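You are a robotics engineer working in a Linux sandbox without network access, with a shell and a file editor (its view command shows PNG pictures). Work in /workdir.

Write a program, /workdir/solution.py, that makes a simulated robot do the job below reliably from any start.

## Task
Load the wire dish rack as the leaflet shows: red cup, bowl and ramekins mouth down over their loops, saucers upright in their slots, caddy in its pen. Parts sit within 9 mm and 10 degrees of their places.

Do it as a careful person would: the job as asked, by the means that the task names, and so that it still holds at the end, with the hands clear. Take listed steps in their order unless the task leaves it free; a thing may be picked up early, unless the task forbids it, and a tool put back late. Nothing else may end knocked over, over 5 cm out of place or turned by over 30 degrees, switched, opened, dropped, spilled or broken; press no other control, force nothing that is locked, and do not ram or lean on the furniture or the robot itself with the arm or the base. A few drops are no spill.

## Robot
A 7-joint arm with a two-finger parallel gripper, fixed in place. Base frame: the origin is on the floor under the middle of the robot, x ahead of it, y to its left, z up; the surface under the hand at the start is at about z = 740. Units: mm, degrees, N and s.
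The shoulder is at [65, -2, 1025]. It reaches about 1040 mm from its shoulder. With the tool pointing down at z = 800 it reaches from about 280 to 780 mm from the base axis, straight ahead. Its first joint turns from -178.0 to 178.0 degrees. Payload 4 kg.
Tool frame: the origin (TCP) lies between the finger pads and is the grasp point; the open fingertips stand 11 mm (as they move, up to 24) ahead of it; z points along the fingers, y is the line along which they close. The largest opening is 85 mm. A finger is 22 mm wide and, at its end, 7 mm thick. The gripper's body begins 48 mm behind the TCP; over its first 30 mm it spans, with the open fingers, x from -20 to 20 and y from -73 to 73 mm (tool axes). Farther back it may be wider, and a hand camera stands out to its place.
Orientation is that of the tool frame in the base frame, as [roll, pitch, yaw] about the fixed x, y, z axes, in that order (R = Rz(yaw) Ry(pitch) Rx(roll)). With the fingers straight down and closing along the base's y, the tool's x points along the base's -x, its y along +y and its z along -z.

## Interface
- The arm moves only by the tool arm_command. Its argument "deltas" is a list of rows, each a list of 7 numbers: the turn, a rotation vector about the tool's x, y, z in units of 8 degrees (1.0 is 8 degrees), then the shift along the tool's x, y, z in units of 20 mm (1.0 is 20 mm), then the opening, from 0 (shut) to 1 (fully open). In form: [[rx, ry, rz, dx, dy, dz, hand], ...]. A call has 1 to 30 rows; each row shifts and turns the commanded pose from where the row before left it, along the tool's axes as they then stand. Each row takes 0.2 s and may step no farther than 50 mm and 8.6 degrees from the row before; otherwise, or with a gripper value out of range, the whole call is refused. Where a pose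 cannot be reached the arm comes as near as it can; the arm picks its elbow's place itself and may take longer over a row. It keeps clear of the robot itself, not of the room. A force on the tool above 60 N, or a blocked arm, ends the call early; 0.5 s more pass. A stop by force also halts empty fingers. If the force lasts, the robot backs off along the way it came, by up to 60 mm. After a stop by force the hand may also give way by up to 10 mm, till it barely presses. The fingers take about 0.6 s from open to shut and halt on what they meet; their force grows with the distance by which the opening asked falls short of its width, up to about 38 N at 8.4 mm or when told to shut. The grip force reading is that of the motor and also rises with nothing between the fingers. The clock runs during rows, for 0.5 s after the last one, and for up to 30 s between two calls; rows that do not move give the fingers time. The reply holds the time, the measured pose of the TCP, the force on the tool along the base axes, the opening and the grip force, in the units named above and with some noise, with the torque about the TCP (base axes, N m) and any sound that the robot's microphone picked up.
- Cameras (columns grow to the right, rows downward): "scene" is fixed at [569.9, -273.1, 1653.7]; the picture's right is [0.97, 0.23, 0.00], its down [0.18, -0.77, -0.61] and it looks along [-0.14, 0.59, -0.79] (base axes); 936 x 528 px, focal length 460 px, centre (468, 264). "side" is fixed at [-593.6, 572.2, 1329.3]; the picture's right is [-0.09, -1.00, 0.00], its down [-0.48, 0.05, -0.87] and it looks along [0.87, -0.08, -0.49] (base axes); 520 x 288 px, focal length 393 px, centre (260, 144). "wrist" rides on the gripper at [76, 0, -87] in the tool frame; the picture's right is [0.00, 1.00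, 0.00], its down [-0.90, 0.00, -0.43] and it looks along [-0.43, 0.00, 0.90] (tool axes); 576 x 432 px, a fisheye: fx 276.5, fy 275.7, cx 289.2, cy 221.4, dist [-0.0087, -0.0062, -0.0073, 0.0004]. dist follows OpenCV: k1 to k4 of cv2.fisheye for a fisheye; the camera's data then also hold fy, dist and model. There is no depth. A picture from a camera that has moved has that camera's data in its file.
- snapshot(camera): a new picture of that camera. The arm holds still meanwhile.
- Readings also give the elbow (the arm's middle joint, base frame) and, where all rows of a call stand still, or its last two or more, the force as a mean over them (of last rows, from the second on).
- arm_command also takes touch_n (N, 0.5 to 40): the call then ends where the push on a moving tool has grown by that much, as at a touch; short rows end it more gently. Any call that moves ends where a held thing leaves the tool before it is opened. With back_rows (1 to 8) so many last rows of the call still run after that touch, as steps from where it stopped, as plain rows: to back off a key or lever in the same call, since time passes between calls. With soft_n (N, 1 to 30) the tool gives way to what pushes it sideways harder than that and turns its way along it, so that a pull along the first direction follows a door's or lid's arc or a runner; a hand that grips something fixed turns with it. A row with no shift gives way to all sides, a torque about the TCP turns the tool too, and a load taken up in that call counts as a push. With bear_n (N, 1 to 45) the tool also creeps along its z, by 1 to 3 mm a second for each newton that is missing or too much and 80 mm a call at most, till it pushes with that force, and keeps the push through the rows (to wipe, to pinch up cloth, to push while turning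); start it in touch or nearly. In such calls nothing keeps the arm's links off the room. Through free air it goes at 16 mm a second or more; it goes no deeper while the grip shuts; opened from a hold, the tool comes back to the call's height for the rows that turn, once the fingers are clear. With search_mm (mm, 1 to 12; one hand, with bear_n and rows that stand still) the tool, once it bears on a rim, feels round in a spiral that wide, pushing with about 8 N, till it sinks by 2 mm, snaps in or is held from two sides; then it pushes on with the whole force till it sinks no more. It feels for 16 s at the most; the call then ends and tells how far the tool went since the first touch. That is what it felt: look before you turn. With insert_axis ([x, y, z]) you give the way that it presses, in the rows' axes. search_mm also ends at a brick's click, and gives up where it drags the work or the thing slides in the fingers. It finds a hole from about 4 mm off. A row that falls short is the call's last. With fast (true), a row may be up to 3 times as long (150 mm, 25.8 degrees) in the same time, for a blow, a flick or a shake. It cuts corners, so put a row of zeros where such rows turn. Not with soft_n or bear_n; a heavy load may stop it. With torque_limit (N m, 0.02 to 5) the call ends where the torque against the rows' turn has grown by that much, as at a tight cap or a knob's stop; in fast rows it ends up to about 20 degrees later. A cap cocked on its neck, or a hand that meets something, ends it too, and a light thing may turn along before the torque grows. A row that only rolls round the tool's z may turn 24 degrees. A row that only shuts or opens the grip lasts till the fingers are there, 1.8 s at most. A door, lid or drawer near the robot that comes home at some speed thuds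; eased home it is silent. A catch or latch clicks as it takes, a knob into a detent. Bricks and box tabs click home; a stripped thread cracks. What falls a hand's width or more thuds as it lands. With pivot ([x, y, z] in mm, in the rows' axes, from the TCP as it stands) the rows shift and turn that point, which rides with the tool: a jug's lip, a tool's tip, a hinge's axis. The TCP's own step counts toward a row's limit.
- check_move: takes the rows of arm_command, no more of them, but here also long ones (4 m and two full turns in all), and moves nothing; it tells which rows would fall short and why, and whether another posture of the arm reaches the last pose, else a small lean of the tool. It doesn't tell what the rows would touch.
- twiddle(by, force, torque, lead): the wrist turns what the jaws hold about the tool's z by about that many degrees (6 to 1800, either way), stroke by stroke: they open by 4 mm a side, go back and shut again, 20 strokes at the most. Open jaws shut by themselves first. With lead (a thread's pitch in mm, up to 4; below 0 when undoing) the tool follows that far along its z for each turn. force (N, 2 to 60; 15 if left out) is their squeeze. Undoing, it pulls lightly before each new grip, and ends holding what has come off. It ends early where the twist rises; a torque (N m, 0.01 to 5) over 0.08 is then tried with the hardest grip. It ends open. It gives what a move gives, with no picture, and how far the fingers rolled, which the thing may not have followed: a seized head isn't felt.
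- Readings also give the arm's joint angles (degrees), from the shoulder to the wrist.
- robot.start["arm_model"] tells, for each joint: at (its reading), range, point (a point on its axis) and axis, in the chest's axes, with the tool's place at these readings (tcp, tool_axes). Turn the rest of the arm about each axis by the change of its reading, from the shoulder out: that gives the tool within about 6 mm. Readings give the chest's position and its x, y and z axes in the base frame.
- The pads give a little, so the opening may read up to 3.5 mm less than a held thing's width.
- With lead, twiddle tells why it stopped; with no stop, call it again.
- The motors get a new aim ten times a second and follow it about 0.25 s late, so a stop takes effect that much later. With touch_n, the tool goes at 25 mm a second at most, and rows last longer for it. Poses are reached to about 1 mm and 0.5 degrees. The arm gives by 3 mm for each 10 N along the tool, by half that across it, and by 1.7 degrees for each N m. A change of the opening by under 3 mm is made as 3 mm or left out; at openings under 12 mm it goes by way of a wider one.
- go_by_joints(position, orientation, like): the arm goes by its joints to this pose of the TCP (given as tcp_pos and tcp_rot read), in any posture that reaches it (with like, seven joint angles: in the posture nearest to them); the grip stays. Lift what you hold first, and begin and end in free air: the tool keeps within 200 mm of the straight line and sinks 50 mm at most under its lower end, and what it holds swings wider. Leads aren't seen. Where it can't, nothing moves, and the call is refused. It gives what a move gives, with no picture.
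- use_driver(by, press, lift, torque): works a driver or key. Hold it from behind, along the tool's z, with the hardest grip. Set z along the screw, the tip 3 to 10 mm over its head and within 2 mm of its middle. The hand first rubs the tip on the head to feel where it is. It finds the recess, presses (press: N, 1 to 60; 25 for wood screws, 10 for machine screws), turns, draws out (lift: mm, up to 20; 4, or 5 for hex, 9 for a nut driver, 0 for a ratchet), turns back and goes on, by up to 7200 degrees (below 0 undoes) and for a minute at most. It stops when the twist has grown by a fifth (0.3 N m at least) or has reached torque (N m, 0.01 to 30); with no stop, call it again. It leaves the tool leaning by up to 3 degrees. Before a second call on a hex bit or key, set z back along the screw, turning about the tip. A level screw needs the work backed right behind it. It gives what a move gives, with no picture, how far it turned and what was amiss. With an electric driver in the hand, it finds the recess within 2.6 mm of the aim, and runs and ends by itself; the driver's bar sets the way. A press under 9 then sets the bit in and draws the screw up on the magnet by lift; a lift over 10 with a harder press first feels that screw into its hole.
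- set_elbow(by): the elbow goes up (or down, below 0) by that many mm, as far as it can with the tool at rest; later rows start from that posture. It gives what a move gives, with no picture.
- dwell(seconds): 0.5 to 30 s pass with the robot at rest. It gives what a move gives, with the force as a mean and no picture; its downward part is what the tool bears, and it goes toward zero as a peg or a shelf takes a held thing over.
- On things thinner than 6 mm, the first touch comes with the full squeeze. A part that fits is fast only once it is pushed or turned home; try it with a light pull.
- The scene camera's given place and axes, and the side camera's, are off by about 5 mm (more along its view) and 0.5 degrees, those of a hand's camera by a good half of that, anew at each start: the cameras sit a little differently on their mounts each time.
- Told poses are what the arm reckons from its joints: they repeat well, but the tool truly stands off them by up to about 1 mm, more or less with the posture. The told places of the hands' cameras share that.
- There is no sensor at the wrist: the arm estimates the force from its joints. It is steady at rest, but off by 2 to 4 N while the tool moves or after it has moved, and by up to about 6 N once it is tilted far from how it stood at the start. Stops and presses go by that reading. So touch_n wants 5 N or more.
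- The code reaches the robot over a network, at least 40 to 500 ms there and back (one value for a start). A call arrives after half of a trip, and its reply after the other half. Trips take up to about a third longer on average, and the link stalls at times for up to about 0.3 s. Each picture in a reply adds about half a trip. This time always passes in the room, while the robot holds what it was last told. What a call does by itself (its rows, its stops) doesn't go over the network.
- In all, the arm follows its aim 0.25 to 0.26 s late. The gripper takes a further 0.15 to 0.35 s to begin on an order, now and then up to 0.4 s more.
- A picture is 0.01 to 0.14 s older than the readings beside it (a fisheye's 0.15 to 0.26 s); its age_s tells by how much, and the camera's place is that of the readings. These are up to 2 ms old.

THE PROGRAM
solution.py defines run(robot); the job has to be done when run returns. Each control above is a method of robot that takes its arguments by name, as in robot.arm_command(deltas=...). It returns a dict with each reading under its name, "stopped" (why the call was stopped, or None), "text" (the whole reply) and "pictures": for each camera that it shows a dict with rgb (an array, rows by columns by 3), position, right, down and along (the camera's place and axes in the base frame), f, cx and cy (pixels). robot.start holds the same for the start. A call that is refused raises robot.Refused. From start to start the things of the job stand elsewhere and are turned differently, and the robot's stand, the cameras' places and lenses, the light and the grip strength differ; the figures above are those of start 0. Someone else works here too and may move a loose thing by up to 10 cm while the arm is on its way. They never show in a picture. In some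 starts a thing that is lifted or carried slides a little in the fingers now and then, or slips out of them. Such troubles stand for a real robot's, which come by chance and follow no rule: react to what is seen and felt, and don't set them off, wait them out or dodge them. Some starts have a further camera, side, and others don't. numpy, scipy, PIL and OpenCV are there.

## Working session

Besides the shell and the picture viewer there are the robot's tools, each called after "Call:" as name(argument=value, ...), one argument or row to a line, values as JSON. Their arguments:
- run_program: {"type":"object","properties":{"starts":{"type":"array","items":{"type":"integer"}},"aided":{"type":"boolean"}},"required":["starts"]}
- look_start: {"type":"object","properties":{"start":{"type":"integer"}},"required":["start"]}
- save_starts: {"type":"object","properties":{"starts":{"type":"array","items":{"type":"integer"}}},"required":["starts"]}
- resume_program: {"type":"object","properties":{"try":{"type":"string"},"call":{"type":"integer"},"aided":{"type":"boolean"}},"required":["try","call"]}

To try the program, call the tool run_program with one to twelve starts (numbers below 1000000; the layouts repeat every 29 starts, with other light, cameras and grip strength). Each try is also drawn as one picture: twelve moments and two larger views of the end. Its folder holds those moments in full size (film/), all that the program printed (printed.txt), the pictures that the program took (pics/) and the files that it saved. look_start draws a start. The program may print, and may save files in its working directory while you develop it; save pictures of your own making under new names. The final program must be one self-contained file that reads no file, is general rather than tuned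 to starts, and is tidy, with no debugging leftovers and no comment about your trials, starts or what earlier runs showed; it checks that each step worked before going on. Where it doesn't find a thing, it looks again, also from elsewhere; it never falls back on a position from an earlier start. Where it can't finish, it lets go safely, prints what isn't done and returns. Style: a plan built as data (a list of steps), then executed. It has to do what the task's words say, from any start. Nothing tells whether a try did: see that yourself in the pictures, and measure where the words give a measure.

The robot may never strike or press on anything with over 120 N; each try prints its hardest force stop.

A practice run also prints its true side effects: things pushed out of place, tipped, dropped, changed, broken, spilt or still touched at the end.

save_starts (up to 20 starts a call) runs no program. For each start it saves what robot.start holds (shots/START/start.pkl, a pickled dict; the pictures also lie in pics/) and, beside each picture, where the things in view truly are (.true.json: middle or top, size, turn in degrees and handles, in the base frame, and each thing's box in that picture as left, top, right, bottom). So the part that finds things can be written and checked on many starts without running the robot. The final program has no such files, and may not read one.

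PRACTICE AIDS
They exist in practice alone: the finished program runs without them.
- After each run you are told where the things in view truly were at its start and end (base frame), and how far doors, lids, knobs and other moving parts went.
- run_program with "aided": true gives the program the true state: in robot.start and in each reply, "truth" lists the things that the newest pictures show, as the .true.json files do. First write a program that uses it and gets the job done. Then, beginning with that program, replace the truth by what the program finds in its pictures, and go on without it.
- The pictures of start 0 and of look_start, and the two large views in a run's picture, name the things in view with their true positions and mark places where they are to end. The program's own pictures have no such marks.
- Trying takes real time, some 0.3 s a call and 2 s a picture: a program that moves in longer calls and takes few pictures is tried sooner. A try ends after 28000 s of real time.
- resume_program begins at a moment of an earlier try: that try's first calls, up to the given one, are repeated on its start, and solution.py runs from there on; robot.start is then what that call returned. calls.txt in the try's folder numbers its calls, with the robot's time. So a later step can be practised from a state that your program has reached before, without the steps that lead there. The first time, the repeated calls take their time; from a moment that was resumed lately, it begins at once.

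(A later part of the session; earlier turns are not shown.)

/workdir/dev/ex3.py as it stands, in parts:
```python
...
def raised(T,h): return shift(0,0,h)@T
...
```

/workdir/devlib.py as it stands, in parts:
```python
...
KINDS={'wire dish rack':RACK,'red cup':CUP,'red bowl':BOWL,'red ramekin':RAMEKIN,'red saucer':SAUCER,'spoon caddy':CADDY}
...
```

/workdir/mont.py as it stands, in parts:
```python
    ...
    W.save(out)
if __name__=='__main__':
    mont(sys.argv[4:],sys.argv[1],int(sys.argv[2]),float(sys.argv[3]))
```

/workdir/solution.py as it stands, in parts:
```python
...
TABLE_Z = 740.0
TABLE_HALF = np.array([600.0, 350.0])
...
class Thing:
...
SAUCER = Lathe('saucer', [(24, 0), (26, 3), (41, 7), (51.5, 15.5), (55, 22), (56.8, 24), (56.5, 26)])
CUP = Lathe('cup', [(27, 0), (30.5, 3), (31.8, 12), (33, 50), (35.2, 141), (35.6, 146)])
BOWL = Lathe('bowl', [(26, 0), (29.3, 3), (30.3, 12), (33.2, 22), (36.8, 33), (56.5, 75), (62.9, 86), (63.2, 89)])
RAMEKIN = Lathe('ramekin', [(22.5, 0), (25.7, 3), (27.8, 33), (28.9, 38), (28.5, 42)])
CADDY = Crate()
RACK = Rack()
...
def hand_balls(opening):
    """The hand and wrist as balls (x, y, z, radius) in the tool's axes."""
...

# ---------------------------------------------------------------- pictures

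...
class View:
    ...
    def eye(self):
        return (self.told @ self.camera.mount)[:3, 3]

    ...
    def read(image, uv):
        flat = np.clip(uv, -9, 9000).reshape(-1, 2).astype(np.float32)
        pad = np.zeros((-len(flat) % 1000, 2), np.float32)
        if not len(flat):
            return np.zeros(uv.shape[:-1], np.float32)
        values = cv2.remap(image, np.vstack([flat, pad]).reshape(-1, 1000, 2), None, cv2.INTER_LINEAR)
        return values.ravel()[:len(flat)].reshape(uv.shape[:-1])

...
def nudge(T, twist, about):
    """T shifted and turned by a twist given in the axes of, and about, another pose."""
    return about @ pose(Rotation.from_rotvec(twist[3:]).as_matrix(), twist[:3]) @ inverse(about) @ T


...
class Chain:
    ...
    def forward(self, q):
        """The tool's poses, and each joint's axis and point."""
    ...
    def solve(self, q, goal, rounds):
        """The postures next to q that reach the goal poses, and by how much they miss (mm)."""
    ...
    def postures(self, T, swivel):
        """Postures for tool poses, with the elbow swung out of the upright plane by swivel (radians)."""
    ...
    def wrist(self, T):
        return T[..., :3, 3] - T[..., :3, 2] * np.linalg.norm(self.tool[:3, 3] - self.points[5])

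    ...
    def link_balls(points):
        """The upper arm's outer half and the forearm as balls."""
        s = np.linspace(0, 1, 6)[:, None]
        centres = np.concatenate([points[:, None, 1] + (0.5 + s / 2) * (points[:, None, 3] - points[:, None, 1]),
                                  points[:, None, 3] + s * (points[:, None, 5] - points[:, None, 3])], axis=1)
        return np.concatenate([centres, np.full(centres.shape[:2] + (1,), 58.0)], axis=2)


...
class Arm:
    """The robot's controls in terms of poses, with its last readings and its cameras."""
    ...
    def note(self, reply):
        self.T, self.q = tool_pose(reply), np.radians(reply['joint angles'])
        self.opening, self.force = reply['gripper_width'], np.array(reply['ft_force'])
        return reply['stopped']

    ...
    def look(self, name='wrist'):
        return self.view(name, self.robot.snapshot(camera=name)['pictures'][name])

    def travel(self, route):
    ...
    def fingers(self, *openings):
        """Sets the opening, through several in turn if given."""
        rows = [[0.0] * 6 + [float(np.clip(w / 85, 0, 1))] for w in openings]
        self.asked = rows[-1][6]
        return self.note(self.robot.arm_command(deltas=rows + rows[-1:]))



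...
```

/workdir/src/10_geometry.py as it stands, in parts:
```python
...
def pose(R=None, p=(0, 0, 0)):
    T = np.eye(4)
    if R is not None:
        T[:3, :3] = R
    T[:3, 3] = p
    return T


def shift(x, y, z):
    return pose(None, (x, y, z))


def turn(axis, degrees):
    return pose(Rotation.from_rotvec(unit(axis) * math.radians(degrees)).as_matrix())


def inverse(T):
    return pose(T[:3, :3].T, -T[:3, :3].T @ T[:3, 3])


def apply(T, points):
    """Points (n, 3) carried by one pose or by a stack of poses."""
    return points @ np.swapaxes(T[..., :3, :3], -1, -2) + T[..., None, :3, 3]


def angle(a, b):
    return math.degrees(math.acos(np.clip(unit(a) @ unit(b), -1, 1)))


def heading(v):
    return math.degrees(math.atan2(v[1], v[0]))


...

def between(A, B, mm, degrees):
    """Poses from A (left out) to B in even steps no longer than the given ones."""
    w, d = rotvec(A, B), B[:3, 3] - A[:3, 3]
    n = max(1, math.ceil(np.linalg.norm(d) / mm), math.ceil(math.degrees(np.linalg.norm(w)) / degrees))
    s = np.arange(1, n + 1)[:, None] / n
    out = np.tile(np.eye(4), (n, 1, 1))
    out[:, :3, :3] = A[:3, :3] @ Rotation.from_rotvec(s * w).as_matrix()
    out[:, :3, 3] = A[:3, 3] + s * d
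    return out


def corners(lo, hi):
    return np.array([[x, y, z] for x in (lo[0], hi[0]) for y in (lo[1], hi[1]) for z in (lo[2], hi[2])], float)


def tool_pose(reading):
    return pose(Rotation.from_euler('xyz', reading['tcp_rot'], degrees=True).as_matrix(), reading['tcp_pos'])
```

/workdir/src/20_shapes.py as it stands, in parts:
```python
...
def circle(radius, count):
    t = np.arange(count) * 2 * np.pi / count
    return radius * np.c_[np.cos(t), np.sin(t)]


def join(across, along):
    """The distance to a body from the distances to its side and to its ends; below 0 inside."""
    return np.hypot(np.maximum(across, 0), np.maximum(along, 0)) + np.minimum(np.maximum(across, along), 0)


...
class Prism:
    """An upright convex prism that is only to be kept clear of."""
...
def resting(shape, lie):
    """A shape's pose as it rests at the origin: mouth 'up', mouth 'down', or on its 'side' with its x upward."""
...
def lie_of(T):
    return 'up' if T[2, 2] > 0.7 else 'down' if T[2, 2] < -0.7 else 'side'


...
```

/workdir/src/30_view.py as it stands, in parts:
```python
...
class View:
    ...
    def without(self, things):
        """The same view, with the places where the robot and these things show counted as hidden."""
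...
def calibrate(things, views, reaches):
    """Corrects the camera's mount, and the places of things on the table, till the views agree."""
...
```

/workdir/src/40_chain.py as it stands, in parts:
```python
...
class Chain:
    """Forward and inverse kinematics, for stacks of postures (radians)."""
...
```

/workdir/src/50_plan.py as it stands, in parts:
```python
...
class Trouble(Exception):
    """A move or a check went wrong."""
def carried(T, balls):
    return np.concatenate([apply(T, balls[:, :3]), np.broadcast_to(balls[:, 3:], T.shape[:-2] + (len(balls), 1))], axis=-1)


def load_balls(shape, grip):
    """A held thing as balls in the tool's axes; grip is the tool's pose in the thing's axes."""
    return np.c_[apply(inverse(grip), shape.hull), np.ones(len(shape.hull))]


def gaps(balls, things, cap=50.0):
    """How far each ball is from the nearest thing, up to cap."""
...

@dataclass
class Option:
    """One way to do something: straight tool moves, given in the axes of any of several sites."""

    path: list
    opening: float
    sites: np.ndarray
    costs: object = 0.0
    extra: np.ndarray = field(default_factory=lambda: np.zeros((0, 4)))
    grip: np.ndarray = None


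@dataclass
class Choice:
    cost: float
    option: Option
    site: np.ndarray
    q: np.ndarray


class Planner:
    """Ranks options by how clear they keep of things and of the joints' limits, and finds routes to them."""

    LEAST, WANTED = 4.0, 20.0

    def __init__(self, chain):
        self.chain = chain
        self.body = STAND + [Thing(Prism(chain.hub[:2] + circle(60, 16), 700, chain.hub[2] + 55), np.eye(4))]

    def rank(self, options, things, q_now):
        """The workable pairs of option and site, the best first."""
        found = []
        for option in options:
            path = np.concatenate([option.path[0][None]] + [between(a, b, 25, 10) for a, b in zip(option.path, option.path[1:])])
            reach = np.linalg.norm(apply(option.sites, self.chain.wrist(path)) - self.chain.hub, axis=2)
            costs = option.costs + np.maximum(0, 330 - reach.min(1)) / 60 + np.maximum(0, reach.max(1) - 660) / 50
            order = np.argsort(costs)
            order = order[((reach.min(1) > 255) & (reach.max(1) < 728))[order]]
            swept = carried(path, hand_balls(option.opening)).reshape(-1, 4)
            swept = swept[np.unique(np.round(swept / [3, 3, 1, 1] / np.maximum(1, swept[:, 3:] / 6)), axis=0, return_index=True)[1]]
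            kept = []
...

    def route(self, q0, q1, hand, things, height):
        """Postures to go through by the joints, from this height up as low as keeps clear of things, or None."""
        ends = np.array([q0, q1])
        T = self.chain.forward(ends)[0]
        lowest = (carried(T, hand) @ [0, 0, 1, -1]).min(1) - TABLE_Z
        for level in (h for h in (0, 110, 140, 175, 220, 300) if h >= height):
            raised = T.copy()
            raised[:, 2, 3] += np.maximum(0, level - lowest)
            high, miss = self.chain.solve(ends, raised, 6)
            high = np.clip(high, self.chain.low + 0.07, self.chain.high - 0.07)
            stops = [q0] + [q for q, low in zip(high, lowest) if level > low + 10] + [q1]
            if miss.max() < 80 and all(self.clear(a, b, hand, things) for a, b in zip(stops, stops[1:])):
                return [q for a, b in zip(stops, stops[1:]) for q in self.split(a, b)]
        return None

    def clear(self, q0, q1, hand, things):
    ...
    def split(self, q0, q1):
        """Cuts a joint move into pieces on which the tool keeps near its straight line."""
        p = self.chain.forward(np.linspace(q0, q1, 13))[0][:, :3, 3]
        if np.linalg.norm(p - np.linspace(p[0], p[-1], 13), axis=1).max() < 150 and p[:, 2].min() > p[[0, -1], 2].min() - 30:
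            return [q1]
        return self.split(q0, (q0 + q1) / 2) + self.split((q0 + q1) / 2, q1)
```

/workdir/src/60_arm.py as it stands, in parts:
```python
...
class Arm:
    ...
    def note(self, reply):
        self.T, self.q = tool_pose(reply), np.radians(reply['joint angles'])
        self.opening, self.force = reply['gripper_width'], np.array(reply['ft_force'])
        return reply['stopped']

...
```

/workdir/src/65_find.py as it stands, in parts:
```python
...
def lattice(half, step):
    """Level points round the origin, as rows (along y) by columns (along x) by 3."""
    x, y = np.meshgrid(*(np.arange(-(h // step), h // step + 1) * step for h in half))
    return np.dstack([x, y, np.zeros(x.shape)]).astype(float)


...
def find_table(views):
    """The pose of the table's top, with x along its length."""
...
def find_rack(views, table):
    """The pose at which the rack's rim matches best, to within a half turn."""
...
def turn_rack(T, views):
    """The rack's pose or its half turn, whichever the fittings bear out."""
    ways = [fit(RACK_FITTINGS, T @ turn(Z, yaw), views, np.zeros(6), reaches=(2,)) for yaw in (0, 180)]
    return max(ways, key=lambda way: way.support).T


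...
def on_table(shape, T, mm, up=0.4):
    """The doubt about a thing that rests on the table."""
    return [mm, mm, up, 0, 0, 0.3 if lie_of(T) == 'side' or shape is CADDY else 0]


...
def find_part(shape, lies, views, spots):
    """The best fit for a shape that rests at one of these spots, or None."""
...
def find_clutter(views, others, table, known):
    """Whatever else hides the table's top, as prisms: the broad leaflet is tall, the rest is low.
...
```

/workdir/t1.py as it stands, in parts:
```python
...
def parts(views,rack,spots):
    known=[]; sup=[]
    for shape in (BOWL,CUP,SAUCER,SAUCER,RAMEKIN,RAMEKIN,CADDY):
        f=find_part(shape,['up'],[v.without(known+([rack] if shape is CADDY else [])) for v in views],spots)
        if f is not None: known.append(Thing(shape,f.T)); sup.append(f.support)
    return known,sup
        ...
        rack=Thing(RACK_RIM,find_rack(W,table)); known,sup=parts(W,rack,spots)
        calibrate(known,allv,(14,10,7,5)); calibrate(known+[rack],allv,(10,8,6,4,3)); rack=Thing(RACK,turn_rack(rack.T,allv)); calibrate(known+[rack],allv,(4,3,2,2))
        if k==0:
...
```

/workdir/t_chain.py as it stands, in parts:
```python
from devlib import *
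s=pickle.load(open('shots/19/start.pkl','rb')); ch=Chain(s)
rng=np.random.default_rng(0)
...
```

```bash
cd /workdir && python - <<'EOF'
import re
s=open('src/50_plan.py').read()
a=s.index('@dataclass\nclass Option'); b=s.index('    def route(')
new='''@dataclass
class Option:
    """One way to do something at any of several sites.

    The path lists straight moves as (tool pose in the site's axes, how far it is raised from there).
    """

    path: list
    opening: float
    sites: np.ndarray
    costs: object = 0.0
    extra: np.ndarray = field(default_factory=lambda: np.zeros((0, 4)))

    def sampled(self):
        poses, lifts = [self.path[0][0][None]], [[self.path[0][1]]]
        for (A, a), (B, b) in zip(self.path, self.path[1:]):
            steps = between(A, B, 20, 10, math.ceil(abs(b - a) / 20))
            poses.append(steps)
            lifts.append(np.linspace(a, b, len(steps) + 1)[1:])
        return np.concatenate(poses), np.concatenate(lifts)


@dataclass
class Choice:
    cost: float
    option: Option
    site: np.ndarray
    q: np.ndarray


class Planner:
    """Ranks options by how clear they keep of things and of the joints' limits, and finds routes to them."""

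    LEAST, WANTED = 4.0, 20.0

    def __init__(self, chain):
        self.chain = chain
        self.body = STAND + [Thing(Prism(chain.hub[:2] + circle(60, 16), 700, chain.hub[2] + 55), np.eye(4))]

    def rank(self, options, things, q_now):
        """The workable pairs of option and site, the best first."""
        found = []
        for option in options:
            path, lifts = option.sampled()
            wrists = apply(option.sites, self.chain.wrist(path)) + lifts[:, None] * Z
            reach = np.linalg.norm(wrists - self.chain.hub, axis=2)
            costs = option.costs + np.maximum(0, 330 - reach.min(1)) / 60 + np.maximum(0, reach.max(1) - 660) / 50
            order = np.argsort(costs)
            order = order[((reach.min(1) > 255) & (reach.max(1) < 728))[order]]
            hand = hand_balls(option.opening)
            swept, rise = carried(path, hand).reshape(-1, 4), np.repeat(lifts, len(hand))
            cells = np.round(np.c_[swept[:, :3], rise] / np.maximum(2, swept[:, 3:] / 3))
            some = np.unique(np.c_[cells, swept[:, 3]], axis=0, return_index=True)[1]
            swept, rise, kept = swept[some], rise[some], []
            for k in range(0, len(order), 120):
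                some = order[k:k + 120]
                some = some[gaps(carried(option.sites[some], option.extra), things).min(1, initial=50) >= self.LEAST]
                balls = carried(option.sites[some], swept)
                balls[..., 2] += rise
                gap = gaps(balls, things + self.body, self.WANTED).min(1)
                good = (gap >= self.LEAST) & ((balls[..., 2] - balls[..., 3]).min(1) > TABLE_Z + 1)
                if good.any():
                    tight = 4 * (1 - gap[good] / self.WANTED) ** 2
                    kept += self.track(option, some[good], costs[some[good]] + tight, things, q_now)
                if len(kept) > 250:
                    break
            found += kept
        return sorted(found, key=lambda choice: choice.cost)

    def track(self, option, some, costs, things, q_now):
        """Follows the path at each site from several postures; returns those that get through."""
        swivels = np.radians([0, 25, -25] if len(some) > 20 else [0, 20, -20, 45, -45])
        sites, swivel = np.repeat(option.sites[some], len(swivels), axis=0), np.tile(swivels, len(some))
        goals = [raised(sites @ T, lift) for T, lift in zip(*option.sampled())]
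        first, miss = self.chain.postures(goals[0], swivel)
        q, room, gap = first, np.full(len(first), 180.0), np.full(len(first), 40.0)
        for goal in goals:
            q, off = self.chain.solve(q, goal, 2)
            miss, room = np.maximum(miss, off), np.minimum(room, self.chain.room(q))
            gap = np.minimum(gap, gaps(self.chain.link_balls(self.chain.forward(q)[2]), things + STAND).min(1))
        costs = (np.repeat(costs, len(swivels)) + 4 * np.maximum(0, 1 - room / 25) ** 2 + abs(swivel)
                 + 0.35 * abs(first - q_now).max(1) + (40 - gap) / 15)
        return [Choice(costs[k], option, sites[k], first[k]) for k in np.flatnonzero((miss < 2) & (room > 4) & (gap > 12))]

'''
s=s[:a]+new+s[b:]
s=s.replace('''            raised = T.copy()
            raised[:, 2, 3] += np.maximum(0, level - lowest)
            high, miss = self.chain.solve(ends, raised, 6)
''','''            high, miss = self.chain.solve(ends, np.array([raised(A, max(0, level - low)) for A, low in zip(T, lowest)]), 6)
''')
open('src/50_plan.py','w').write(s.rstrip()+'\n\n')
s=open('src/10_geometry.py').read()
s=s.replace('''def turn(axis, degrees):''','''def raised(T, mm):
    return shift(0, 0, mm) @ T


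def turn(axis, degrees):''')
s=s.replace('def between(A, B, mm, degrees):','def between(A, B, mm, degrees, fewest=1):').replace('n = max(1, math.ceil(np.linalg.norm(d)','n = max(1, fewest, math.ceil(np.linalg.norm(d)')
open('src/10_geometry.py','w').write(s)
EOF
cat > src/70_scene.py <<'EOF'


# ---------------------------------------------------------------- the scene

PARTS = (BOWL, CUP, SAUCER, SAUCER, RAMEKIN, RAMEKIN, CADDY)
LIES = {SAUCER: ('up', 'down'), CADDY: ('up',)}


def lies(shape):
    return LIES.get(shape, ('up', 'side', 'down'))


def apart(shape, A, B):
    """How far two poses of a part differ: mm between its middles, and degrees, its symmetry aside."""
    degrees = angle(A[:3, 2], B[:3, 2])
    if shape is CADDY:
        degrees = max(degrees, min(angle(A[:3, 0], B[:3, 0]), angle(A[:3, 0], -B[:3, 0])))
    return np.linalg.norm(Thing(shape, A).middle - Thing(shape, B).middle), degrees


class Scene:
    """Where everything is believed to be, kept up to date from the wrist camera's pictures."""

    def __init__(self, table):
        self.table, self.rack = table, None
        self.parts, self.clutter = [], []

    def things(self, *but):
        return [t for t in self.parts + self.clutter + [self.rack] if t is not None and t not in but]

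    def spots(self, margin, step):
        return apply(self.table, lattice(TABLE_HALF - margin, step)).reshape(-1, 3)

    def in_rack(self, part):
        return bool((abs(apply(inverse(self.rack.T), part.middle[None])[0, :2]) < RACK.hull.max(0)[:2]).all())

    def unhidden(self, view, part):
        """The view without whatever hides a part or could be taken for it."""
        far = np.linalg.norm(part.middle - view.eye)
        others = [p for p in self.parts if p is not part
                  and (p.shape.colour == part.shape.colour or np.linalg.norm(p.middle - view.eye) < far)]
        return view.without(others + [self.rack] * (part.shape is CADDY and not self.in_rack(part)))

    def find_loose(self, views, keep):
        """Looks all over the table for the parts, but for those that are kept."""
        self.parts, wanted = list(keep), list(PARTS)
        for part in keep:
            wanted.remove(part.shape)
        spots = self.spots(-10, 8)
        spots = spots[(abs(apply(inverse(self.rack.T), spots)[:, :2]) > RACK.hull.max(0)[:2] + 10).any(1)]
        for shape in wanted:
            masked = [view.without(self.parts + [self.rack] * (shape is CADDY)) for view in views]
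            found = find_part(shape, lies(shape), masked, spots)
            if found:
                self.parts.append(Thing(shape, found.T))

    def follow_rack(self, views, held=None):
        """Refits the rack, and moves what it holds along with it; tells whether it was seen where expected."""
        views = [view.without(self.parts) for view in views]
        doubt = [8, 8, 0.3, 0, 0, 0.04]
        top = fit(RACK_TOP, self.rack.T, views, doubt, reaches=(8, 5, 3))
        whole = fit(RACK, top.T, views, doubt, reaches=(3, 2, 2))
        if top.visible < 0.12:
            return True
        if min(top.support, whole.support) < 0.5:
            return False
        self.move_rack(whole.T, held)
        return True

    def move_rack(self, T, held=None):
        if apart(CADDY, T, self.rack.T)[0] > 4:
            for part in [p for p in self.parts if p is not held and self.in_rack(p)]:
                part.T = T @ inverse(self.rack.T) @ part.T
        self.rack.T = T

    def follow(self, part, view, closely):
        """Checks that a part on the table is still in its place, or finds it nearby; tells how far it has moved."""
        view = self.unhidden(view, part)
        found = fit(part.shape, part.T, [view], on_table(part.shape, part.T, 10))
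        if found.visible < (0.25 if closely else 0.6):
            return 0.0
        if found.support < 0.5:
            spots = self.spots(-10, 6)
            spots = spots[np.linalg.norm(spots - part.middle, axis=1) < 150]
            found = find_part(part.shape, lies(part.shape), [view], spots)
            if not found:
                raise Trouble(f'the {part.shape.name} is not where it was')
        mm, degrees = apart(part.shape, part.T, found.T)
        if closely or mm + degrees > 10:
            part.T = found.T
            return mm + degrees
        return 0.0
EOF
cat > src/80_job.py <<'EOF'


# ---------------------------------------------------------------- the plan

def grip(radius, height, slant, back, roll=0):
    """The tool's pose in a part's axes, aimed at a point from the mouth's side (slant 0) or the base's (180)."""
    return shift(radius, 0, height) @ turn(Y, 180 + slant) @ turn(Z, roll) @ shift(0, 0, -back)


def spins(degrees):
    return np.array([turn(Z, a) for a in degrees])


@dataclass
class Handling:
    """How a part is taken when it lies a certain way, and where it goes next."""

    grips: list
    opening: float
    width: float
    then: str


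SAUCER_PINCH = [grip(55.5, 25, 40, 11, roll) for roll in (90, -90)]
HANDLING = {
    (SAUCER, 'up'): Handling(SAUCER_PINCH, 17, 4, 'rack'),
    (SAUCER, 'side'): Handling(SAUCER_PINCH, 24, 4, 'rack'),
    (CADDY, 'up'): Handling([grip(0, 95, 0, 0, roll) for roll in (0, 180)], 30, 3, 'rack'),
    (CUP, 'up'): Handling([grip(0, 124, 45, 3)], 85, 70, 'side'),
    (CUP, 'side'): Handling([grip(0, 22, 135, 3)], 85, 65, 'down'),
    (CUP, 'down'): Handling([grip(0, 10, 180, 0)], 85, 64, 'rack'),
    (BOWL, 'up'): Handling([grip(61.5, 88, 28, 0, roll) for roll in (90, -90)], 28, 4, 'side'),
    (BOWL, 'side'): Handling([grip(0, 12, 128, 8)], 85, 66, 'down'),
    (BOWL, 'down'): Handling([grip(0, -2, 180, 0)], 85, 62, 'rack'),
    (RAMEKIN, 'up'): Handling([grip(0, 27, 48, 6)], 76, 57, 'side'),
    (RAMEKIN, 'side'): Handling([grip(0, 16, 138, 6)], 76, 56, 'down'),
    (RAMEKIN, 'down'): Handling([grip(0, 6, 180, 0)], 72, 54, 'rack'),
}


@dataclass
class Step:
    """A part and its seat in the rack's axes."""

    name: str
    shape: object
    seat: np.ndarray


def slot(x):
    """A saucer on its rim, its hollow side toward the cup."""
    return shift(x, 52, 69) @ turn(Y, -90) @ shift(0, 0, -SAUCER.height / 2)


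def over_loop(shape, loop):
    return shift(*RACK.loops[loop][:2], RACK.floor) @ resting(shape, 'down')


PLAN = [
    Step('first saucer', SAUCER, slot(50)),
    Step('second saucer', SAUCER, slot(-15.3)),
    Step('caddy', CADDY, shift(133, 52, RACK.floor)),
    Step('cup', CUP, over_loop(CUP, 1)),
    Step('bowl', BOWL, over_loop(BOWL, 0)),
    Step('first ramekin', RAMEKIN, over_loop(RAMEKIN, 2)),
    Step('second ramekin', RAMEKIN, over_loop(RAMEKIN, 3)),
]


# ---------------------------------------------------------------- carrying it out

DOWN = turn(X, 180)
OVER_PARTS = 175.0
IN_HAND = [8, 2, 8, 0.06, 0.25, 0.06]


def likenesses(shape, T):
    """The poses that look the same as T and suit a grip, and how much less each is liked."""
    if shape is CADDY:
        return T @ spins((0, 180)), 0.0
    if lie_of(T) != 'side':
        return T @ spins(range(0, 360, 6)), 0.0
    degrees = np.arange(-48, 49, 8)
    return T @ spins(degrees + heading(T[2, :2])), (degrees / 30) ** 2


def bottom(balls):
    return (balls[..., 2] - balls[..., 3]).min() - TABLE_Z


class Loader:
    """Carries out the plan's steps, one pick and put at a time."""

    def __init__(self, robot):
        self.arm = Arm(robot)
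        self.planner = Planner(self.arm.chain)
        self.scene = Scene(find_table([self.arm.view(*item) for item in robot.start['pictures'].items()]))
        self.held, self.grip = None, None
        self.around = None

    # -- moving

    def hand(self):
        balls = hand_balls(np.clip(self.arm.opening, 0, 85))
        return np.vstack([balls, load_balls(self.held.shape, self.grip)]) if self.held else balls

    def move(self, *poses, **limits):
        stopped = self.arm.move(*poses, **limits)
        if stopped:
            raise Trouble(stopped)

    def reach(self, options, *but):
        """Goes to the start of the best option to which there is a route."""
        things = self.scene.things(self.held)
        for choice in self.planner.rank(options, self.scene.things(self.held, *but), self.arm.q)[:60]:
            route = self.planner.route(self.arm.q, choice.q, self.hand(), things, 0 if self.held else OVER_PARTS)
            if route:
                self.arm.travel(route)
                return choice
        raise Trouble('there is no clear way')

    def rise(self, height):
        """Goes straight up till the hand and its load are this far over the table."""
        lift = height - bottom(carried(self.arm.T, self.hand()))
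        if lift > 3:
            self.arm.move(raised(self.arm.T, lift))

    # -- looking

    def look_from(self, T):
        """A picture from this pose, or from the nearest that is clear."""
        offsets = corners((-30, -30, 0), (30, 30, 60)).tolist() + [[0, 0, 0], [0, 0, 60], [0, 0, 130]]
        sites = np.array([shift(*d) @ T for d in offsets])
        self.reach([Option([(np.eye(4), 0)], 85, sites, np.linalg.norm(offsets, axis=1) / 30)])
        return self.view()

    def view(self):
        view = self.arm.look()
        if self.held:
            self.held.T = self.arm.T @ inverse(self.grip)
            return view.without([self.held])
        return view

    def survey(self):
        """Finds everything from a sweep over the table and from close over the rack."""
        scene, camera = self.scene, self.arm.cameras['wrist']
        self.rise(330)
        middle = heading(scene.table[:3, 3])
        sweep = [turn(Z, middle + a) @ shift(520, 0, 1120) @ turn(Z, 90) @ DOWN for a in (-48, -16, 16, 48)]
        if heading(self.arm.T[:3, 3]) > middle:
            sweep.reverse()
        scene.clutter = [Thing(Prism(scene.spots(0, 50)[:, :2], TABLE_Z, TABLE_Z + 275), np.eye(4))]
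        views = [self.look_from(T) for T in sweep]
        fixed = [self.arm.look(name) for name in self.arm.cameras if name != 'wrist']
        scene.table = find_table(views + fixed)
        scene.rack = Thing(RACK, find_rack(views, scene.table))
        scene.find_loose(views, [])
        scene.clutter = find_clutter(views, fixed, scene.table, scene.parts + [scene.rack])
        x, y = scene.rack.T[:2, 3]
        close = [self.look_from(shift(x, y, z) @ turn(Z, heading((x, y)) + yaw) @ DOWN)
                 for yaw, z in ((90, 880), (0, 960), (-90, 880))]
        rim = Thing(RACK_RIM, scene.rack.T)
        calibrate(scene.parts, views + close, (14, 10, 7, 5))
        calibrate(scene.parts + [rim], views + close, (10, 8, 6, 4, 3))
        scene.rack.T = turn_rack(rim.T, views + close)
        calibrate(scene.parts + [scene.rack], views + close, (4, 3, 2, 2))
        camera.slack = 1.0
        scene.find_loose(views + close, [])
        scene.clutter = find_clutter(views, fixed, scene.table, scene.parts + [scene.rack])

    def look(self, target=None, rack=False):
        """Brings up to date what a new picture shows nearby; tells how far anything had moved."""
        scene, view = self.scene, self.arm.look()
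        if self.held:
            self.measure_grip(view)
        before = scene.rack.T
        if rack and not scene.follow_rack([view], self.held):
            raise Trouble('the rack is not where it was')
        near = [p for p in scene.parts if p is not self.held and p is not target and not scene.in_rack(p)
                and np.linalg.norm(p.middle - view.eye) < 450]
        moves = [scene.follow(part, view, part is target) for part in [target] * bool(target) + near]
        return max(moves + [sum(apart(CADDY, before, scene.rack.T))])

    def measure_grip(self, view):
        """Finds how the held part sits in the fingers now."""
        part, tool = self.held, self.arm.T
        part.T = tool @ inverse(self.grip)
        view = self.scene.unhidden(view, part)
        found = fit(part.shape, part.T, [view], IN_HAND, tool, (12, 8, 5, 3, 2, 2))
        if found.visible < 0.15:
            return
        if found.support < 0.7:
            starts = [nudge(part.T, [0, 0, dz, 0, math.radians(a), 0], tool) for dz in (0, 10) for a in (-25, -12, 0, 12, 25)]
            found = max([found] + [fit(part.shape, T, [view], IN_HAND, tool, (18, 12, 8, 5, 3, 2, 2)) for T in starts],
                        key=lambda f: f.support)
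        if found.support > 0.5:
            part.T, self.grip = found.T, inverse(found.T) @ tool

    # -- picking up

    def pick_options(self, part, step):
        handling = HANDLING[part.shape, lie_of(part.T)]
        sites, costs = likenesses(part.shape, part.T)
        options = []
        for G in handling.grips:
            later = 0.0
            if handling.then == 'rack':
                ways = self.planner.rank([self.seat_option(step, G, handling.opening)], self.scene.things(part), self.arm.q)
                later = ways[0].cost if ways else 20.0
            before = G @ shift(0, 0, -60)
            lift = max(0, OVER_PARTS - bottom(carried(sites[len(sites) // 2] @ before, hand_balls(handling.opening))))
            options.append(Option([(before, lift), (before, 0), (G, 0), (G, 50)], handling.opening, sites, costs + later))
        return options

    def approach(self, part, step):
        """Brings the open hand round the part, looking on the way; returns the grip, or None if things were moved."""
        handling = HANDLING[part.shape, lie_of(part.T)]
        self.arm.fingers(handling.opening)
        choice = self.reach(self.pick_options(part, step), part)
        part.T, G = choice.site, choice.option.path[2][0]
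        if self.look(part) > 12:
            return None
        self.move(part.T @ G @ shift(0, 0, -60))
        if self.look(part) > 12:
            return None
        self.move(part.T @ G, mm=8, touch_n=10)
        return G

    def pick(self, part, step):
        """Takes the part and lifts it; tells how it is to be handled."""
        if self.around is part:
            G = HANDLING[part.shape, lie_of(part.T)].grips[0]
            self.move(part.T @ G, opening=HANDLING[part.shape, lie_of(part.T)].opening)
        else:
            for _ in range(5):
                G = self.approach(part, step)
                if G is not None:
                    break
                self.rise(OVER_PARTS)
            else:
                raise Trouble(f'the {part.shape.name} does not keep still')
        self.around = None
        handling = HANDLING[part.shape, lie_of(part.T)]
        moved = self.look(part)
        if moved > 15:
            raise Trouble(f'the {part.shape.name} moved from between the fingers')
        if moved > 2:
            self.move(part.T @ G)
        self.arm.fingers(0)
        if abs(self.arm.opening - handling.width) > 8 or self.arm.opening < 0.8:
            raise Trouble(f'the fingers missed the {part.shape.name}')
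        self.held, self.grip = part, inverse(part.T) @ self.arm.T
        self.look()
        self.move(raised(self.arm.T, 50), mm=15)
        self.look()
        return handling, G

    # -- putting down

    def aimed(self, goal):
        """The tool's pose that brings the held part to the goal."""
        return goal @ self.grip

    def lower(self, goal):
        """Sets the held part down at the goal by touch, and makes sure by sight that it is there."""
        for _ in range(3):
            self.move(raised(self.aimed(goal), 22), mm=20)
            self.look()
            self.move(raised(self.aimed(goal), 14), mm=10, touch_n=10)
            self.arm.move(raised(self.aimed(goal), -1.5), mm=2.5, touch_n=7)
            self.look()
            mm, degrees = apart(self.held.shape, self.held.T, goal)
            if mm < 5 and degrees < 6:
                return
            self.move(raised(self.arm.T, 20), mm=10)
        raise Trouble(f'the {self.held.shape.name} does not come down in its place')

    def release(self, opening):
        self.arm.fingers(self.arm.opening + 6, opening)
        part, self.held = self.held, None
        return part

    def lay(self, handling, G):
        """Puts the held part on a free spot of the table, turned over as far as its handling says."""
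        part, scene = self.held, self.scene
        rest, after = resting(part.shape, handling.then), HANDLING[part.shape, handling.then]
        N, caged = after.grips[0], handling.width > 20
        path = [(self.grip, 45), (self.grip, 0)]
        path += [(N, 0), (N, 50)] if caged else [(G @ shift(0, 0, -45), 0), (G @ shift(0, 0, -45), 80)]
        margin = np.c_[part.shape.hull, np.full(len(part.shape.hull), 22)]
        for _ in range(4):
            spots = scene.spots(part.shape.radius + 70, 35)
            spots = spots[gaps(np.c_[spots + 10 * Z, np.zeros(len(spots))], scene.things(part), 200) > part.shape.radius + 25]
            sites = np.array([shift(*p) @ S @ rest for p in spots for S in spins(range(0, 360, 20))])
            costs = np.linalg.norm(sites[:, :2, 3] - part.middle[:2], axis=1) / 200
            if not caged:
                takes = Option([(N @ shift(0, 0, -60), 100), (N @ shift(0, 0, -60), 0), (N, 0), (N, 50)], after.opening, sites, costs, margin)
                ways = self.planner.rank([takes], scene.things(part), self.arm.q)
                sites, costs = np.array([way.site for way in ways]).reshape(-1, 4, 4), np.array([way.cost for way in ways])
            choice = self.reach([Option(path, max(handling.opening, after.opening * caged), sites, costs, margin)])
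            if self.look() < 12:
                break
        self.lower(choice.site)
        self.release(handling.opening)
        part.T = choice.site
        self.look(part)
        if caged:
            self.around = part
        else:
            self.move(self.arm.T @ shift(0, 0, -45))

    def seat_option(self, step, G, opening):
        sites, costs = likenesses(step.shape, self.scene.rack.T @ step.seat)
        back = G @ shift(0, 0, -30)
        return Option([(G, 90), (G, 0), (back, 0), (back, 60)], opening, sites, costs)

    def seat(self, step, handling):
        """Puts the held part into its seat in the rack."""
        for _ in range(4):
            choice = self.reach([self.seat_option(step, self.grip, handling.opening)])
            spin = inverse(self.scene.rack.T) @ choice.site
            if self.look(rack=True) < 12:
                break
        goal = self.scene.rack.T @ spin
        self.move(raised(self.aimed(goal), 82))
        self.move(raised(self.aimed(goal), 22), mm=5, touch_n=8)
        self.lower(goal)
        part = self.release(handling.opening)
        self.move(self.arm.T @ shift(0, 0, -30), mm=10)
        self.move(raised(self.arm.T, 60))
        view = self.scene.unhidden(self.arm.look(), part)
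        found = fit(part.shape, part.T, [view], [5, 5, 3, 0.08, 0.08, 0.08])
        if found.support > 0.5:
            part.T = found.T

    # -- the steps

    def sitter(self, step):
        """The part that sits in the step's seat, or None."""
        for part in self.scene.parts:
            if part.shape is step.shape and part is not self.held:
                mm, degrees = apart(part.shape, part.T, self.scene.rack.T @ step.seat)
                if mm < 7.5 and degrees < 8.5:
                    return part
        return None

    def load(self, step):
        for _ in range(6):
            if self.sitter(step):
                return
            seated = [self.sitter(other) for other in PLAN]
            free = [p for p in self.scene.parts if p.shape is step.shape and p not in seated]
            if not free:
                raise Trouble(f'no {step.shape.name} was found')
            part = min(free, key=lambda p: (p is not self.around, np.linalg.norm(p.middle - self.scene.rack.T[:3, 3])))
            handling, G = self.pick(part, step)
            if handling.then == 'rack':
                self.seat(step, handling)
            else:
                self.lay(handling, G)


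def run(robot):
    loader = Loader(robot)
    loader.survey()
    for step in PLAN:
        loader.load(step)
    loader.rise(300)
EOF
cat > dev/hook.py <<'EOF'


# ======== development hook
import pickle as _pickle, time as _time, traceback as _tb, sys as _sys
np.set_printoptions(precision=1, suppress=True, linewidth=200)
_log = open('log.txt', 'w', buffering=1)
_S = {'n': 0, 'pic': 0, 't': 0.0, 'truth': [], 'loader': None, 'rec': []}
def _say(*a): print(f"[{_S['n']} {_S['t']:.0f}s]", *a, file=_log)
class _Robot:
    def __init__(self, robot): self._r = robot; self.start = robot.start; self.Refused = robot.Refused
    def __getattr__(self, name):
        def call(**kw):
            r = getattr(self._r, name)(**kw); _S['n'] += 1; _S['t'] = r.get('time', _S['t'])
            if name == 'snapshot':
                _S['pic'] += 1; _S['truth'] = r.get('truth', [])
                L = _S['loader']
                if L is not None:
                    key = lambda t: (t.shape.name, t.T.copy())
                    _pickle.dump(dict(n=_S['n'], cam=kw['camera'], pic=r['pictures'][kw['camera']], T=L.arm.T, q=L.arm.q, opening=L.arm.opening, truth=_S['truth'],
                        mount=L.arm.cameras['wrist'].mount, tones=L.arm.cameras['wrist'].tones, parts=[key(p) for p in L.scene.parts], held=L.scene.parts.index(L.held) if L.held in L.scene.parts else None,
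                        grip=L.grip, rack=None if L.scene.rack is None else L.scene.rack.T, table=L.scene.table, clutter=[(c.shape.hull) for c in L.scene.clutter]), open(f"rec{_S['n']:03d}.pkl", 'wb'))
            else:
                sound = [l for l in r['text'].splitlines() if 'sound' in l or 'thud' in l]
                if r['stopped'] or sound: _say('   STOP', name, (r['stopped'] or '')[:110], sound, 'F', r['ft_force'], 'w', r['gripper_width'])
            return r
        return call
def _err(part):
    c = [t for t in _S['truth'] if t['name'].endswith(part.shape.name)]
    if not c: return 'no truth'
    P = apply(part.T, part.shape.hull); mid = (P.max(0) + P.min(0)) / 2 if False else part.middle
    t = min(c, key=lambda t: np.linalg.norm(mid - t['centre']))
    return f"err {mid - t['centre']} tilt {angle(part.T[:3,2], Z):.0f}/{t.get('tilt')}"
_fit = fit
def fit(shape, T, views, doubt, about=None, reaches=(12, 8, 5, 3, 2, 2)):
    f = _fit(shape, T, views, doubt, about, reaches); who = _sys._getframe(1).f_code.co_name
    if who not in ('<listcomp>', 'find_part', '<genexpr>', 'turn_rack'):
        d = apart(shape if shape.name != 'rack' else CADDY, T, f.T)
        if who != 'follow' or _sys._getframe(1).f_locals.get('closely') or (f.visible > .6 and f.support < .7):
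            _say(f'      {who} {shape.name} sup {f.support:.2f} vis {f.visible:.2f} d {d[0]:.1f} {d[1]:.1f}', _err(Thing(shape, f.T)) if _S['truth'] else '')
    return f
def _wrap(cls, name, show=None):
    old = getattr(cls, name)
    def new(self, *a, **k):
        t = _time.process_time()
        if show is None: _say(name, *[getattr(x, 'name', None) or getattr(getattr(x, 'shape', None), 'name', '') for x in a])
        try: r = old(self, *a, **k)
        except Exception as e:
            if not getattr(e, '_seen', 0): e._seen = 1; _say('!!', name, repr(e)[:200])
            raise
        if show: _say('  ', name, show(self, a, r), f'cpu {_time.process_time() - t:.1f}')
        return r
    setattr(cls, name, new)
for _n in ('survey', 'pick', 'approach', 'lay', 'seat', 'lower', 'release', 'load', 'recover', 'inspect', 'set_down', 'finish'):
    if hasattr(Loader, _n): _wrap(Loader, _n)
_wrap(Loader, 'reach', lambda s, a, r: f'cost {r.cost:.1f} site {r.site[:3,3]} q {np.degrees(r.q).round()} dq {np.degrees(abs(r.q - s.arm.q).max()):.0f}')
_wrap(Arm, 'fingers', lambda s, a, r: f'{a} -> {s.opening}')
_init = Loader.__init__
def _new_init(self, robot): _init(self, robot); _S['loader'] = self
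Loader.__init__ = _new_init
_run = run
def run(robot):
    _pickle.dump(dict(robot.start), open('start.pkl', 'wb'))
    try: _run(_Robot(robot))
    except Exception: _say(_tb.format_exc()); print('EXC', _tb.format_exc().splitlines()[-1][:150])
    L = _S['loader']
    _say('mount', L.arm.cameras['wrist'].mount[:3, 3], 'rack', L.scene.rack.T[:3, 3], heading(L.scene.rack.T[:3, 0]))
    for p in L.scene.parts: _say('end', p.shape.name, apply(inverse(L.scene.rack.T), p.middle[None])[0], (L.scene.rack.T[:3, :3].T @ p.T[:3, 2]) * 57)
EOF
echo 'cat src/*.py dev/hook.py > solution.py' > mk.sh; sh mk.sh; python -c "import solution" ; ls
```

```text
camlib.py
col.py
dev
devlib.py
fitprof.py
fitrack.py
log.txt
mk.sh
mont.py
o.txt
o1.txt
o2.txt
pics
runs
shots
solution.py
src
start0
summ.py
sweep.py
t1.py
t2.py
t_chain.py
t_fit.py
top.py
v
```

```bash
cd /workdir && rm log.txt && cat > dry.py <<'EOF'
from devlib import *
import time, traceback
class Sim:
    Refused=RuntimeError
    def __init__(self,start):
        self.start=start; self.chain=Chain(start); self.q=np.radians(start['joint angles']); self.T=tool_pose(start); self.w=85; self.L=None; self.travel=0; self.room=99
    def reply(self):
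        self.room=min(self.room,self.chain.room(self.q))
        return {'tcp_pos':self.T[:3,3],'tcp_rot':Rotation.from_matrix(self.T[:3,:3]).as_euler('xyz',degrees=True),'joint angles':np.degrees(self.q),'gripper_width':self.w,'ft_force':[0,0,0],'stopped':None}
    def go_by_joints(self,position,orientation,like):
        self.travel+=np.degrees(abs(np.radians(like)-self.q).max()); self.q=np.radians(like); self.T=self.chain.forward(self.q[None])[0][0]; return self.reply()
    def arm_command(self,deltas,**k):
        for r in deltas:
            self.T=self.T@pose(Rotation.from_rotvec(np.radians(np.array(r[:3])*8)).as_matrix(),np.array(r[3:6])*20)
            self.q=self.chain.solve(self.q[None],self.T,3)[0][0]
            if r[6]>0: self.w=r[6]*85
            elif self.L.want: self.w=self.L.want
        self.T=self.chain.forward(self.q[None])[0][0]
        return self.reply()
def world(n):
    start=pickle.load(open(f'shots/{n}/start.pkl','rb')); sim=Sim(start); L=Loader(sim); sim.L=L
    tr={}
    for cam in ('scene','side','wrist'):
        for t in json.load(open(f'shots/{n}/pics/000_{cam}.true.json'))['things']: tr[(t['name'],tuple(t['centre']))]=t
    th=[Thing(KINDS[t['name']],shift(*t['centre'][:2],740)@turn(Z,t['yaw'])) for t in tr.values() if t['name'] in KINDS]
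    L.scene.rack=[t for t in th if t.shape is RACK][0]; L.scene.parts=[t for t in th if t.shape is not RACK]
    lf=[t for t in tr.values() if 'leaflet' in t['name']]
    tab=L.scene.table; back=tab[:3,1]*np.sign(tab[:3,1]@tab[:3,3])
    T=shift(*lf[0]['centre'][:2],0)@turn(Z,lf[0]['yaw']) if lf else shift(*(L.scene.rack.T[:2,3]+back[:2]*(290 if abs(L.scene.rack.T[:3,0]@back)<.5 else 345)),0)@turn(Z,heading(back)+90)
    L.scene.clutter=[Thing(Prism(apply(T,corners((-210,-97,0),(210,97,0)))[:,:2],740,1015),np.eye(4))]
    return sim,L
if __name__=='__main__':
  for n in map(int,sys.argv[1:]):
    sim,L=world(n); out=[]; t0=time.time(); slow=[0]
    def look(target=None,rack=False):
        if L.held: L.held.T=L.arm.T@inverse(L.grip)
        if target: L.want=HANDLING[target.shape,lie_of(target.T)].width
        return 0
    L.look=look; L.arm.look=lambda *a:None; L.scene.unhidden=lambda v,p:None
    import devlib; devlib.fit=lambda shape,T,*a,**k:Fit(T,1,1)
    reach=L.reach
    def rc(*a):
        t=time.time(); c=reach(*a); out.append(f'{c.cost:.1f}'); slow[0]=max(slow[0],time.time()-t); return c
    L.reach=rc
    for step in PLAN:
        out.append('|'+step.shape.name[:3])
        try: L.load(step)
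        except Trouble as e:
            out.append('FAIL '+str(e)+' '+traceback.format_exc().split('in ')[-3].split('\n')[0])
            part=L.held or [p for p in L.scene.parts if p.shape is step.shape and not L.scene.in_rack(p)][0]
            part.T=L.scene.rack.T@step.seat; L.held=None; L.around=None; L.rise(300)
    print(n,' '.join(out),f'room {sim.room:.0f} travel {sim.travel:.0f} t {time.time()-t0:.0f} slow {slow[0]:.1f}',flush=True)
EOF
(python dry.py $(seq 0 2 28) > o1.txt 2>&1 & python dry.py $(seq 1 2 28) > o2.txt 2>&1; wait); cat o1.txt o2.txt | sort -n
```

```text
0 |sau 1.5 0.6 |sau 0.6 0.6 |cad 1.1 0.4 |cup 0.8 4.1 0.6 0.3 |bow 0.1 FAIL there is no clear way lay |ram 2.0 3.8 0.5 0.4 |ram 0.9 2.2 0.9 0.6 room 4 travel 1920 t 5 slow 0.7
1 |sau 1.4 1.5 |sau 0.9 0.6 |cad 0.6 0.5 |cup 0.5 2.2 0.6 0.3 |bow 0.4 2.6 0.7 0.7 0.4 |ram 1.5 1.2 0.5 0.5 |ram 1.1 0.9 0.5 0.8 room 4 travel 2647 t 5 slow 0.6
2 |sau 1.3 0.9 |sau 0.7 1.0 |cad 0.8 0.6 |cup FAIL there is no clear way approach |bow 0.3 2.2 1.6 0.6 1.4 |ram 1.2 1.8 0.6 0.6 |ram 1.2 1.0 0.6 0.9 room 16 travel 2427 t 5 slow 1.4
3 |sau 1.9 1.7 |sau 0.9 0.5 |cad 0.6 0.5 |cup FAIL there is no clear way approach |bow 0.3 3.8 0.6 0.8 0.6 |ram 1.6 1.4 0.7 0.5 |ram 1.1 1.0 0.5 0.8 room 17 travel 2060 t 6 slow 1.0
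4 |sau 1.3 1.1 |sau 0.9 1.0 |cad 1.5 0.8 |cup 0.3 2.5 0.5 0.6 |bow 0.4 FAIL there is no clear way lay |ram 1.3 1.5 1.0 1.0 |ram 0.8 0.6 0.5 0.9 room 4 travel 2349 t 4 slow 0.5
5 |sau 1.8 0.6 |sau 1.4 0.5 |cad 0.7 0.5 |cup 0.3 1.0 0.5 0.1 |bow 0.3 FAIL there is no clear way lay |ram 2.0 1.6 0.5 0.4 |ram 0.9 0.8 0.5 0.7 room 4 travel 2076 t 3 slow 0.4
6 |sau 2.0 1.1 |sau 0.6 0.6 |cad 1.1 0.3 |cup 0.4 3.7 0.4 0.3 |bow 0.2 FAIL there is no clear way lay |ram 2.8 1.9 0.9 0.2 |ram 0.6 1.4 0.7 0.7 room 8 travel 2094 t 6 slow 1.5
7 |sau 1.9 0.8 |sau 0.7 1.5 |cad 1.5 0.4 |cup 0.4 FAIL there is no clear way lay |bow 0.2 FAIL there is no clear way lay |ram 2.3 2.1 0.9 0.4 |ram 0.7 1.4 0.8 0.4 room 5 travel 1734 t 10 slow 0.7
8 |sau 1.5 0.5 |sau 0.6 0.6 |cad 0.9 0.4 |cup 0.9 5.7 0.7 0.1 |bow 0.4 FAIL there is no clear way lay |ram 3.5 3.1 0.6 0.3 |ram 0.7 1.9 0.7 0.6 room 1 travel 2160 t 5 slow 1.0
9 |sau 1.8 0.7 |sau 0.6 0.6 |cad 1.6 1.5 |cup 0.3 3.6 0.8 0.6 |bow 0.2 FAIL there is no clear way lay |ram 2.0 2.7 0.8 0.5 |ram 0.6 0.7 0.5 0.5 room 0 travel 2017 t 4 slow 0.6
10 |sau 1.6 0.8 |sau 0.6 0.6 |cad 0.8 0.5 |cup 0.4 2.3 0.5 0.2 |bow 0.6 3.4 1.2 0.8 0.6 |ram 2.0 1.3 0.5 0.5 |ram 1.1 1.0 0.6 0.8 room 20 travel 2567 t 5 slow 1.0
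11 |sau 1.4 1.1 |sau 0.9 0.9 |cad 0.9 0.4 |cup 0.2 0.8 0.5 0.1 |bow 0.2 FAIL there is no clear way lay |ram 2.1 1.4 0.5 0.8 |ram 0.8 0.9 0.5 0.8 room 4 travel 2166 t 3 slow 0.3
12 |sau 1.9 0.8 |sau 0.6 0.6 |cad 0.6 0.5 |cup 0.4 1.8 0.5 0.2 |bow 0.2 2.4 0.5 0.6 FAIL there is no clear way seat |ram 0.7 1.2 0.5 0.4 |ram 0.9 0.9 0.5 0.8 room 5 travel 2438 t 6 slow 0.4
13 |sau 1.7 0.8 |sau 0.6 4.9 |cad 1.0 0.5 |cup 0.5 1.3 0.5 0.2 |bow 0.3 FAIL there is no clear way lay |ram 1.5 1.1 0.5 0.6 |ram 1.1 1.0 0.5 0.8 room 9 travel 2303 t 6 slow 1.9
14 |sau 1.2 0.8 |sau 0.7 FAIL there is no clear way seat |cad FAIL there is no clear way approach |cup 1.3 1.8 0.5 0.3 |bow 0.2 3.0 0.6 0.8 1.3 |ram 1.2 1.8 0.5 0.6 |ram 0.9 0.9 0.5 0.8 room 11 travel 2536 t 8 slow 2.3
15 |sau 1.6 0.5 |sau 0.6 1.1 |cad 1.0 0.4 |cup 0.4 3.6 0.4 0.3 |bow 0.2 FAIL there is no clear way lay |ram 2.5 1.9 0.9 0.3 |ram 0.7 1.3 0.5 0.5 room 4 travel 2045 t 5 slow 1.0
16 |sau 1.5 0.8 |sau 0.7 FAIL there is no clear way seat |cad FAIL there is no clear way approach |cup 1.0 1.8 0.5 0.1 |bow 0.2 2.4 0.6 0.8 FAIL there is no clear way seat |ram 1.7 1.5 0.5 0.5 |ram 1.1 1.0 0.7 0.7 room 4 travel 2215 t 9 slow 0.3
17 |sau 1.8 FAIL there is no clear way seat |sau 1.2 0.6 |cad 0.6 0.5 |cup 0.5 2.6 0.4 0.3 |bow 0.5 2.8 0.8 0.7 0.6 |ram 1.3 1.3 0.5 0.4 |ram 0.8 0.9 0.5 0.8 room 12 travel 2405 t 7 slow 1.2
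18 |sau 1.4 0.8 |sau 0.6 0.6 |cad 0.8 0.5 |cup 0.5 2.5 0.6 0.3 |bow 0.2 2.4 1.2 0.6 0.3 |ram 1.3 1.5 0.7 0.3 |ram 0.6 0.8 0.5 0.6 room 4 travel 2485 t 4 slow 0.4
19 |sau 1.4 0.6 |sau 0.6 0.6 |cad 0.6 0.5 |cup FAIL there is no clear way approach |bow 0.3 3.2 0.7 0.8 1.1 |ram 3.0 1.5 0.5 0.5 |ram 0.8 0.9 0.6 0.8 room 16 travel 2233 t 6 slow 2.3
20 |sau 1.9 0.8 |sau 0.6 1.0 |cad 0.7 0.5 |cup 0.4 3.1 0.4 0.3 |bow 0.3 1.6 1.3 0.6 1.2 |ram 1.7 1.7 0.5 0.7 |ram 1.0 0.8 0.5 0.6 room 12 travel 2770 t 6 slow 1.4
21 |sau 2.4 1.6 |sau 0.9 1.0 |cad 0.8 0.5 |cup 0.2 0.8 0.6 0.1 |bow 0.3 7.0 1.0 0.9 0.8 |ram 2.7 1.3 0.5 3.0 |ram 1.2 1.3 0.6 1.6 room 3 travel 2916 t 4 slow 0.4
22 |sau 2.1 1.0 |sau 1.2 1.2 |cad 1.2 0.3 |cup 0.6 5.4 1.4 0.3 |bow 0.3 FAIL there is no clear way lay |ram 2.5 3.1 1.1 0.4 |ram 0.9 1.4 0.8 0.6 room 4 travel 2269 t 7 slow 1.1
23 |sau 6.4 6.1 |sau 7.7 7.8 |cad 1.7 0.4 |cup 0.6 1.7 0.5 1.0 |bow 0.3 3.5 0.6 0.8 0.5 |ram 1.6 1.1 0.5 0.4 |ram 0.8 0.9 0.6 0.8 room 6 travel 2778 t 4 slow 0.3
24 |sau 20.3 FAIL there is no clear way seat |sau 20.9 FAIL there is no clear way seat |cad 0.8 0.6 |cup 0.4 2.0 0.5 0.4 |bow 0.2 2.5 0.8 0.7 0.3 |ram 1.1 1.4 0.5 0.3 |ram 0.6 0.7 0.5 2.0 room 4 travel 2109 t 3 slow 0.3
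25 |sau 1.4 0.8 |sau 0.6 FAIL there is no clear way seat |cad FAIL there is no clear way approach |cup 0.8 3.6 0.3 0.3 |bow 0.2 2.1 1.5 0.6 0.4 |ram 1.5 1.7 0.5 0.5 |ram 0.8 0.8 0.5 0.6 room 14 travel 2148 t 7 slow 0.4
26 |sau 1.1 1.1 |sau 0.9 0.9 |cad 1.7 1.0 |cup 0.4 2.6 0.7 0.6 |bow 0.6 2.4 0.5 1.1 0.9 |ram 1.8 1.4 0.8 0.3 |ram 1.2 0.9 0.6 0.7 room 5 travel 3065 t 6 slow 2.0
27 |sau 1.8 4.6 |sau 1.9 0.7 |cad 1.6 1.1 |cup 0.4 3.6 0.8 0.4 |bow 0.2 8.7 3.9 0.9 FAIL there is no clear way seat |ram 2.2 2.5 1.0 0.4 |ram 0.6 0.7 0.5 0.5 room 4 travel 2491 t 9 slow 1.7
28 |sau 1.3 0.6 |sau 0.6 0.6 |cad 0.6 0.5 |cup 0.5 1.7 0.5 0.1 |bow 0.3 FAIL there is no clear way lay |ram 0.9 1.5 0.5 0.3 |ram 0.8 0.9 0.5 0.6 room 10 travel 2033 t 3 slow 0.3
```

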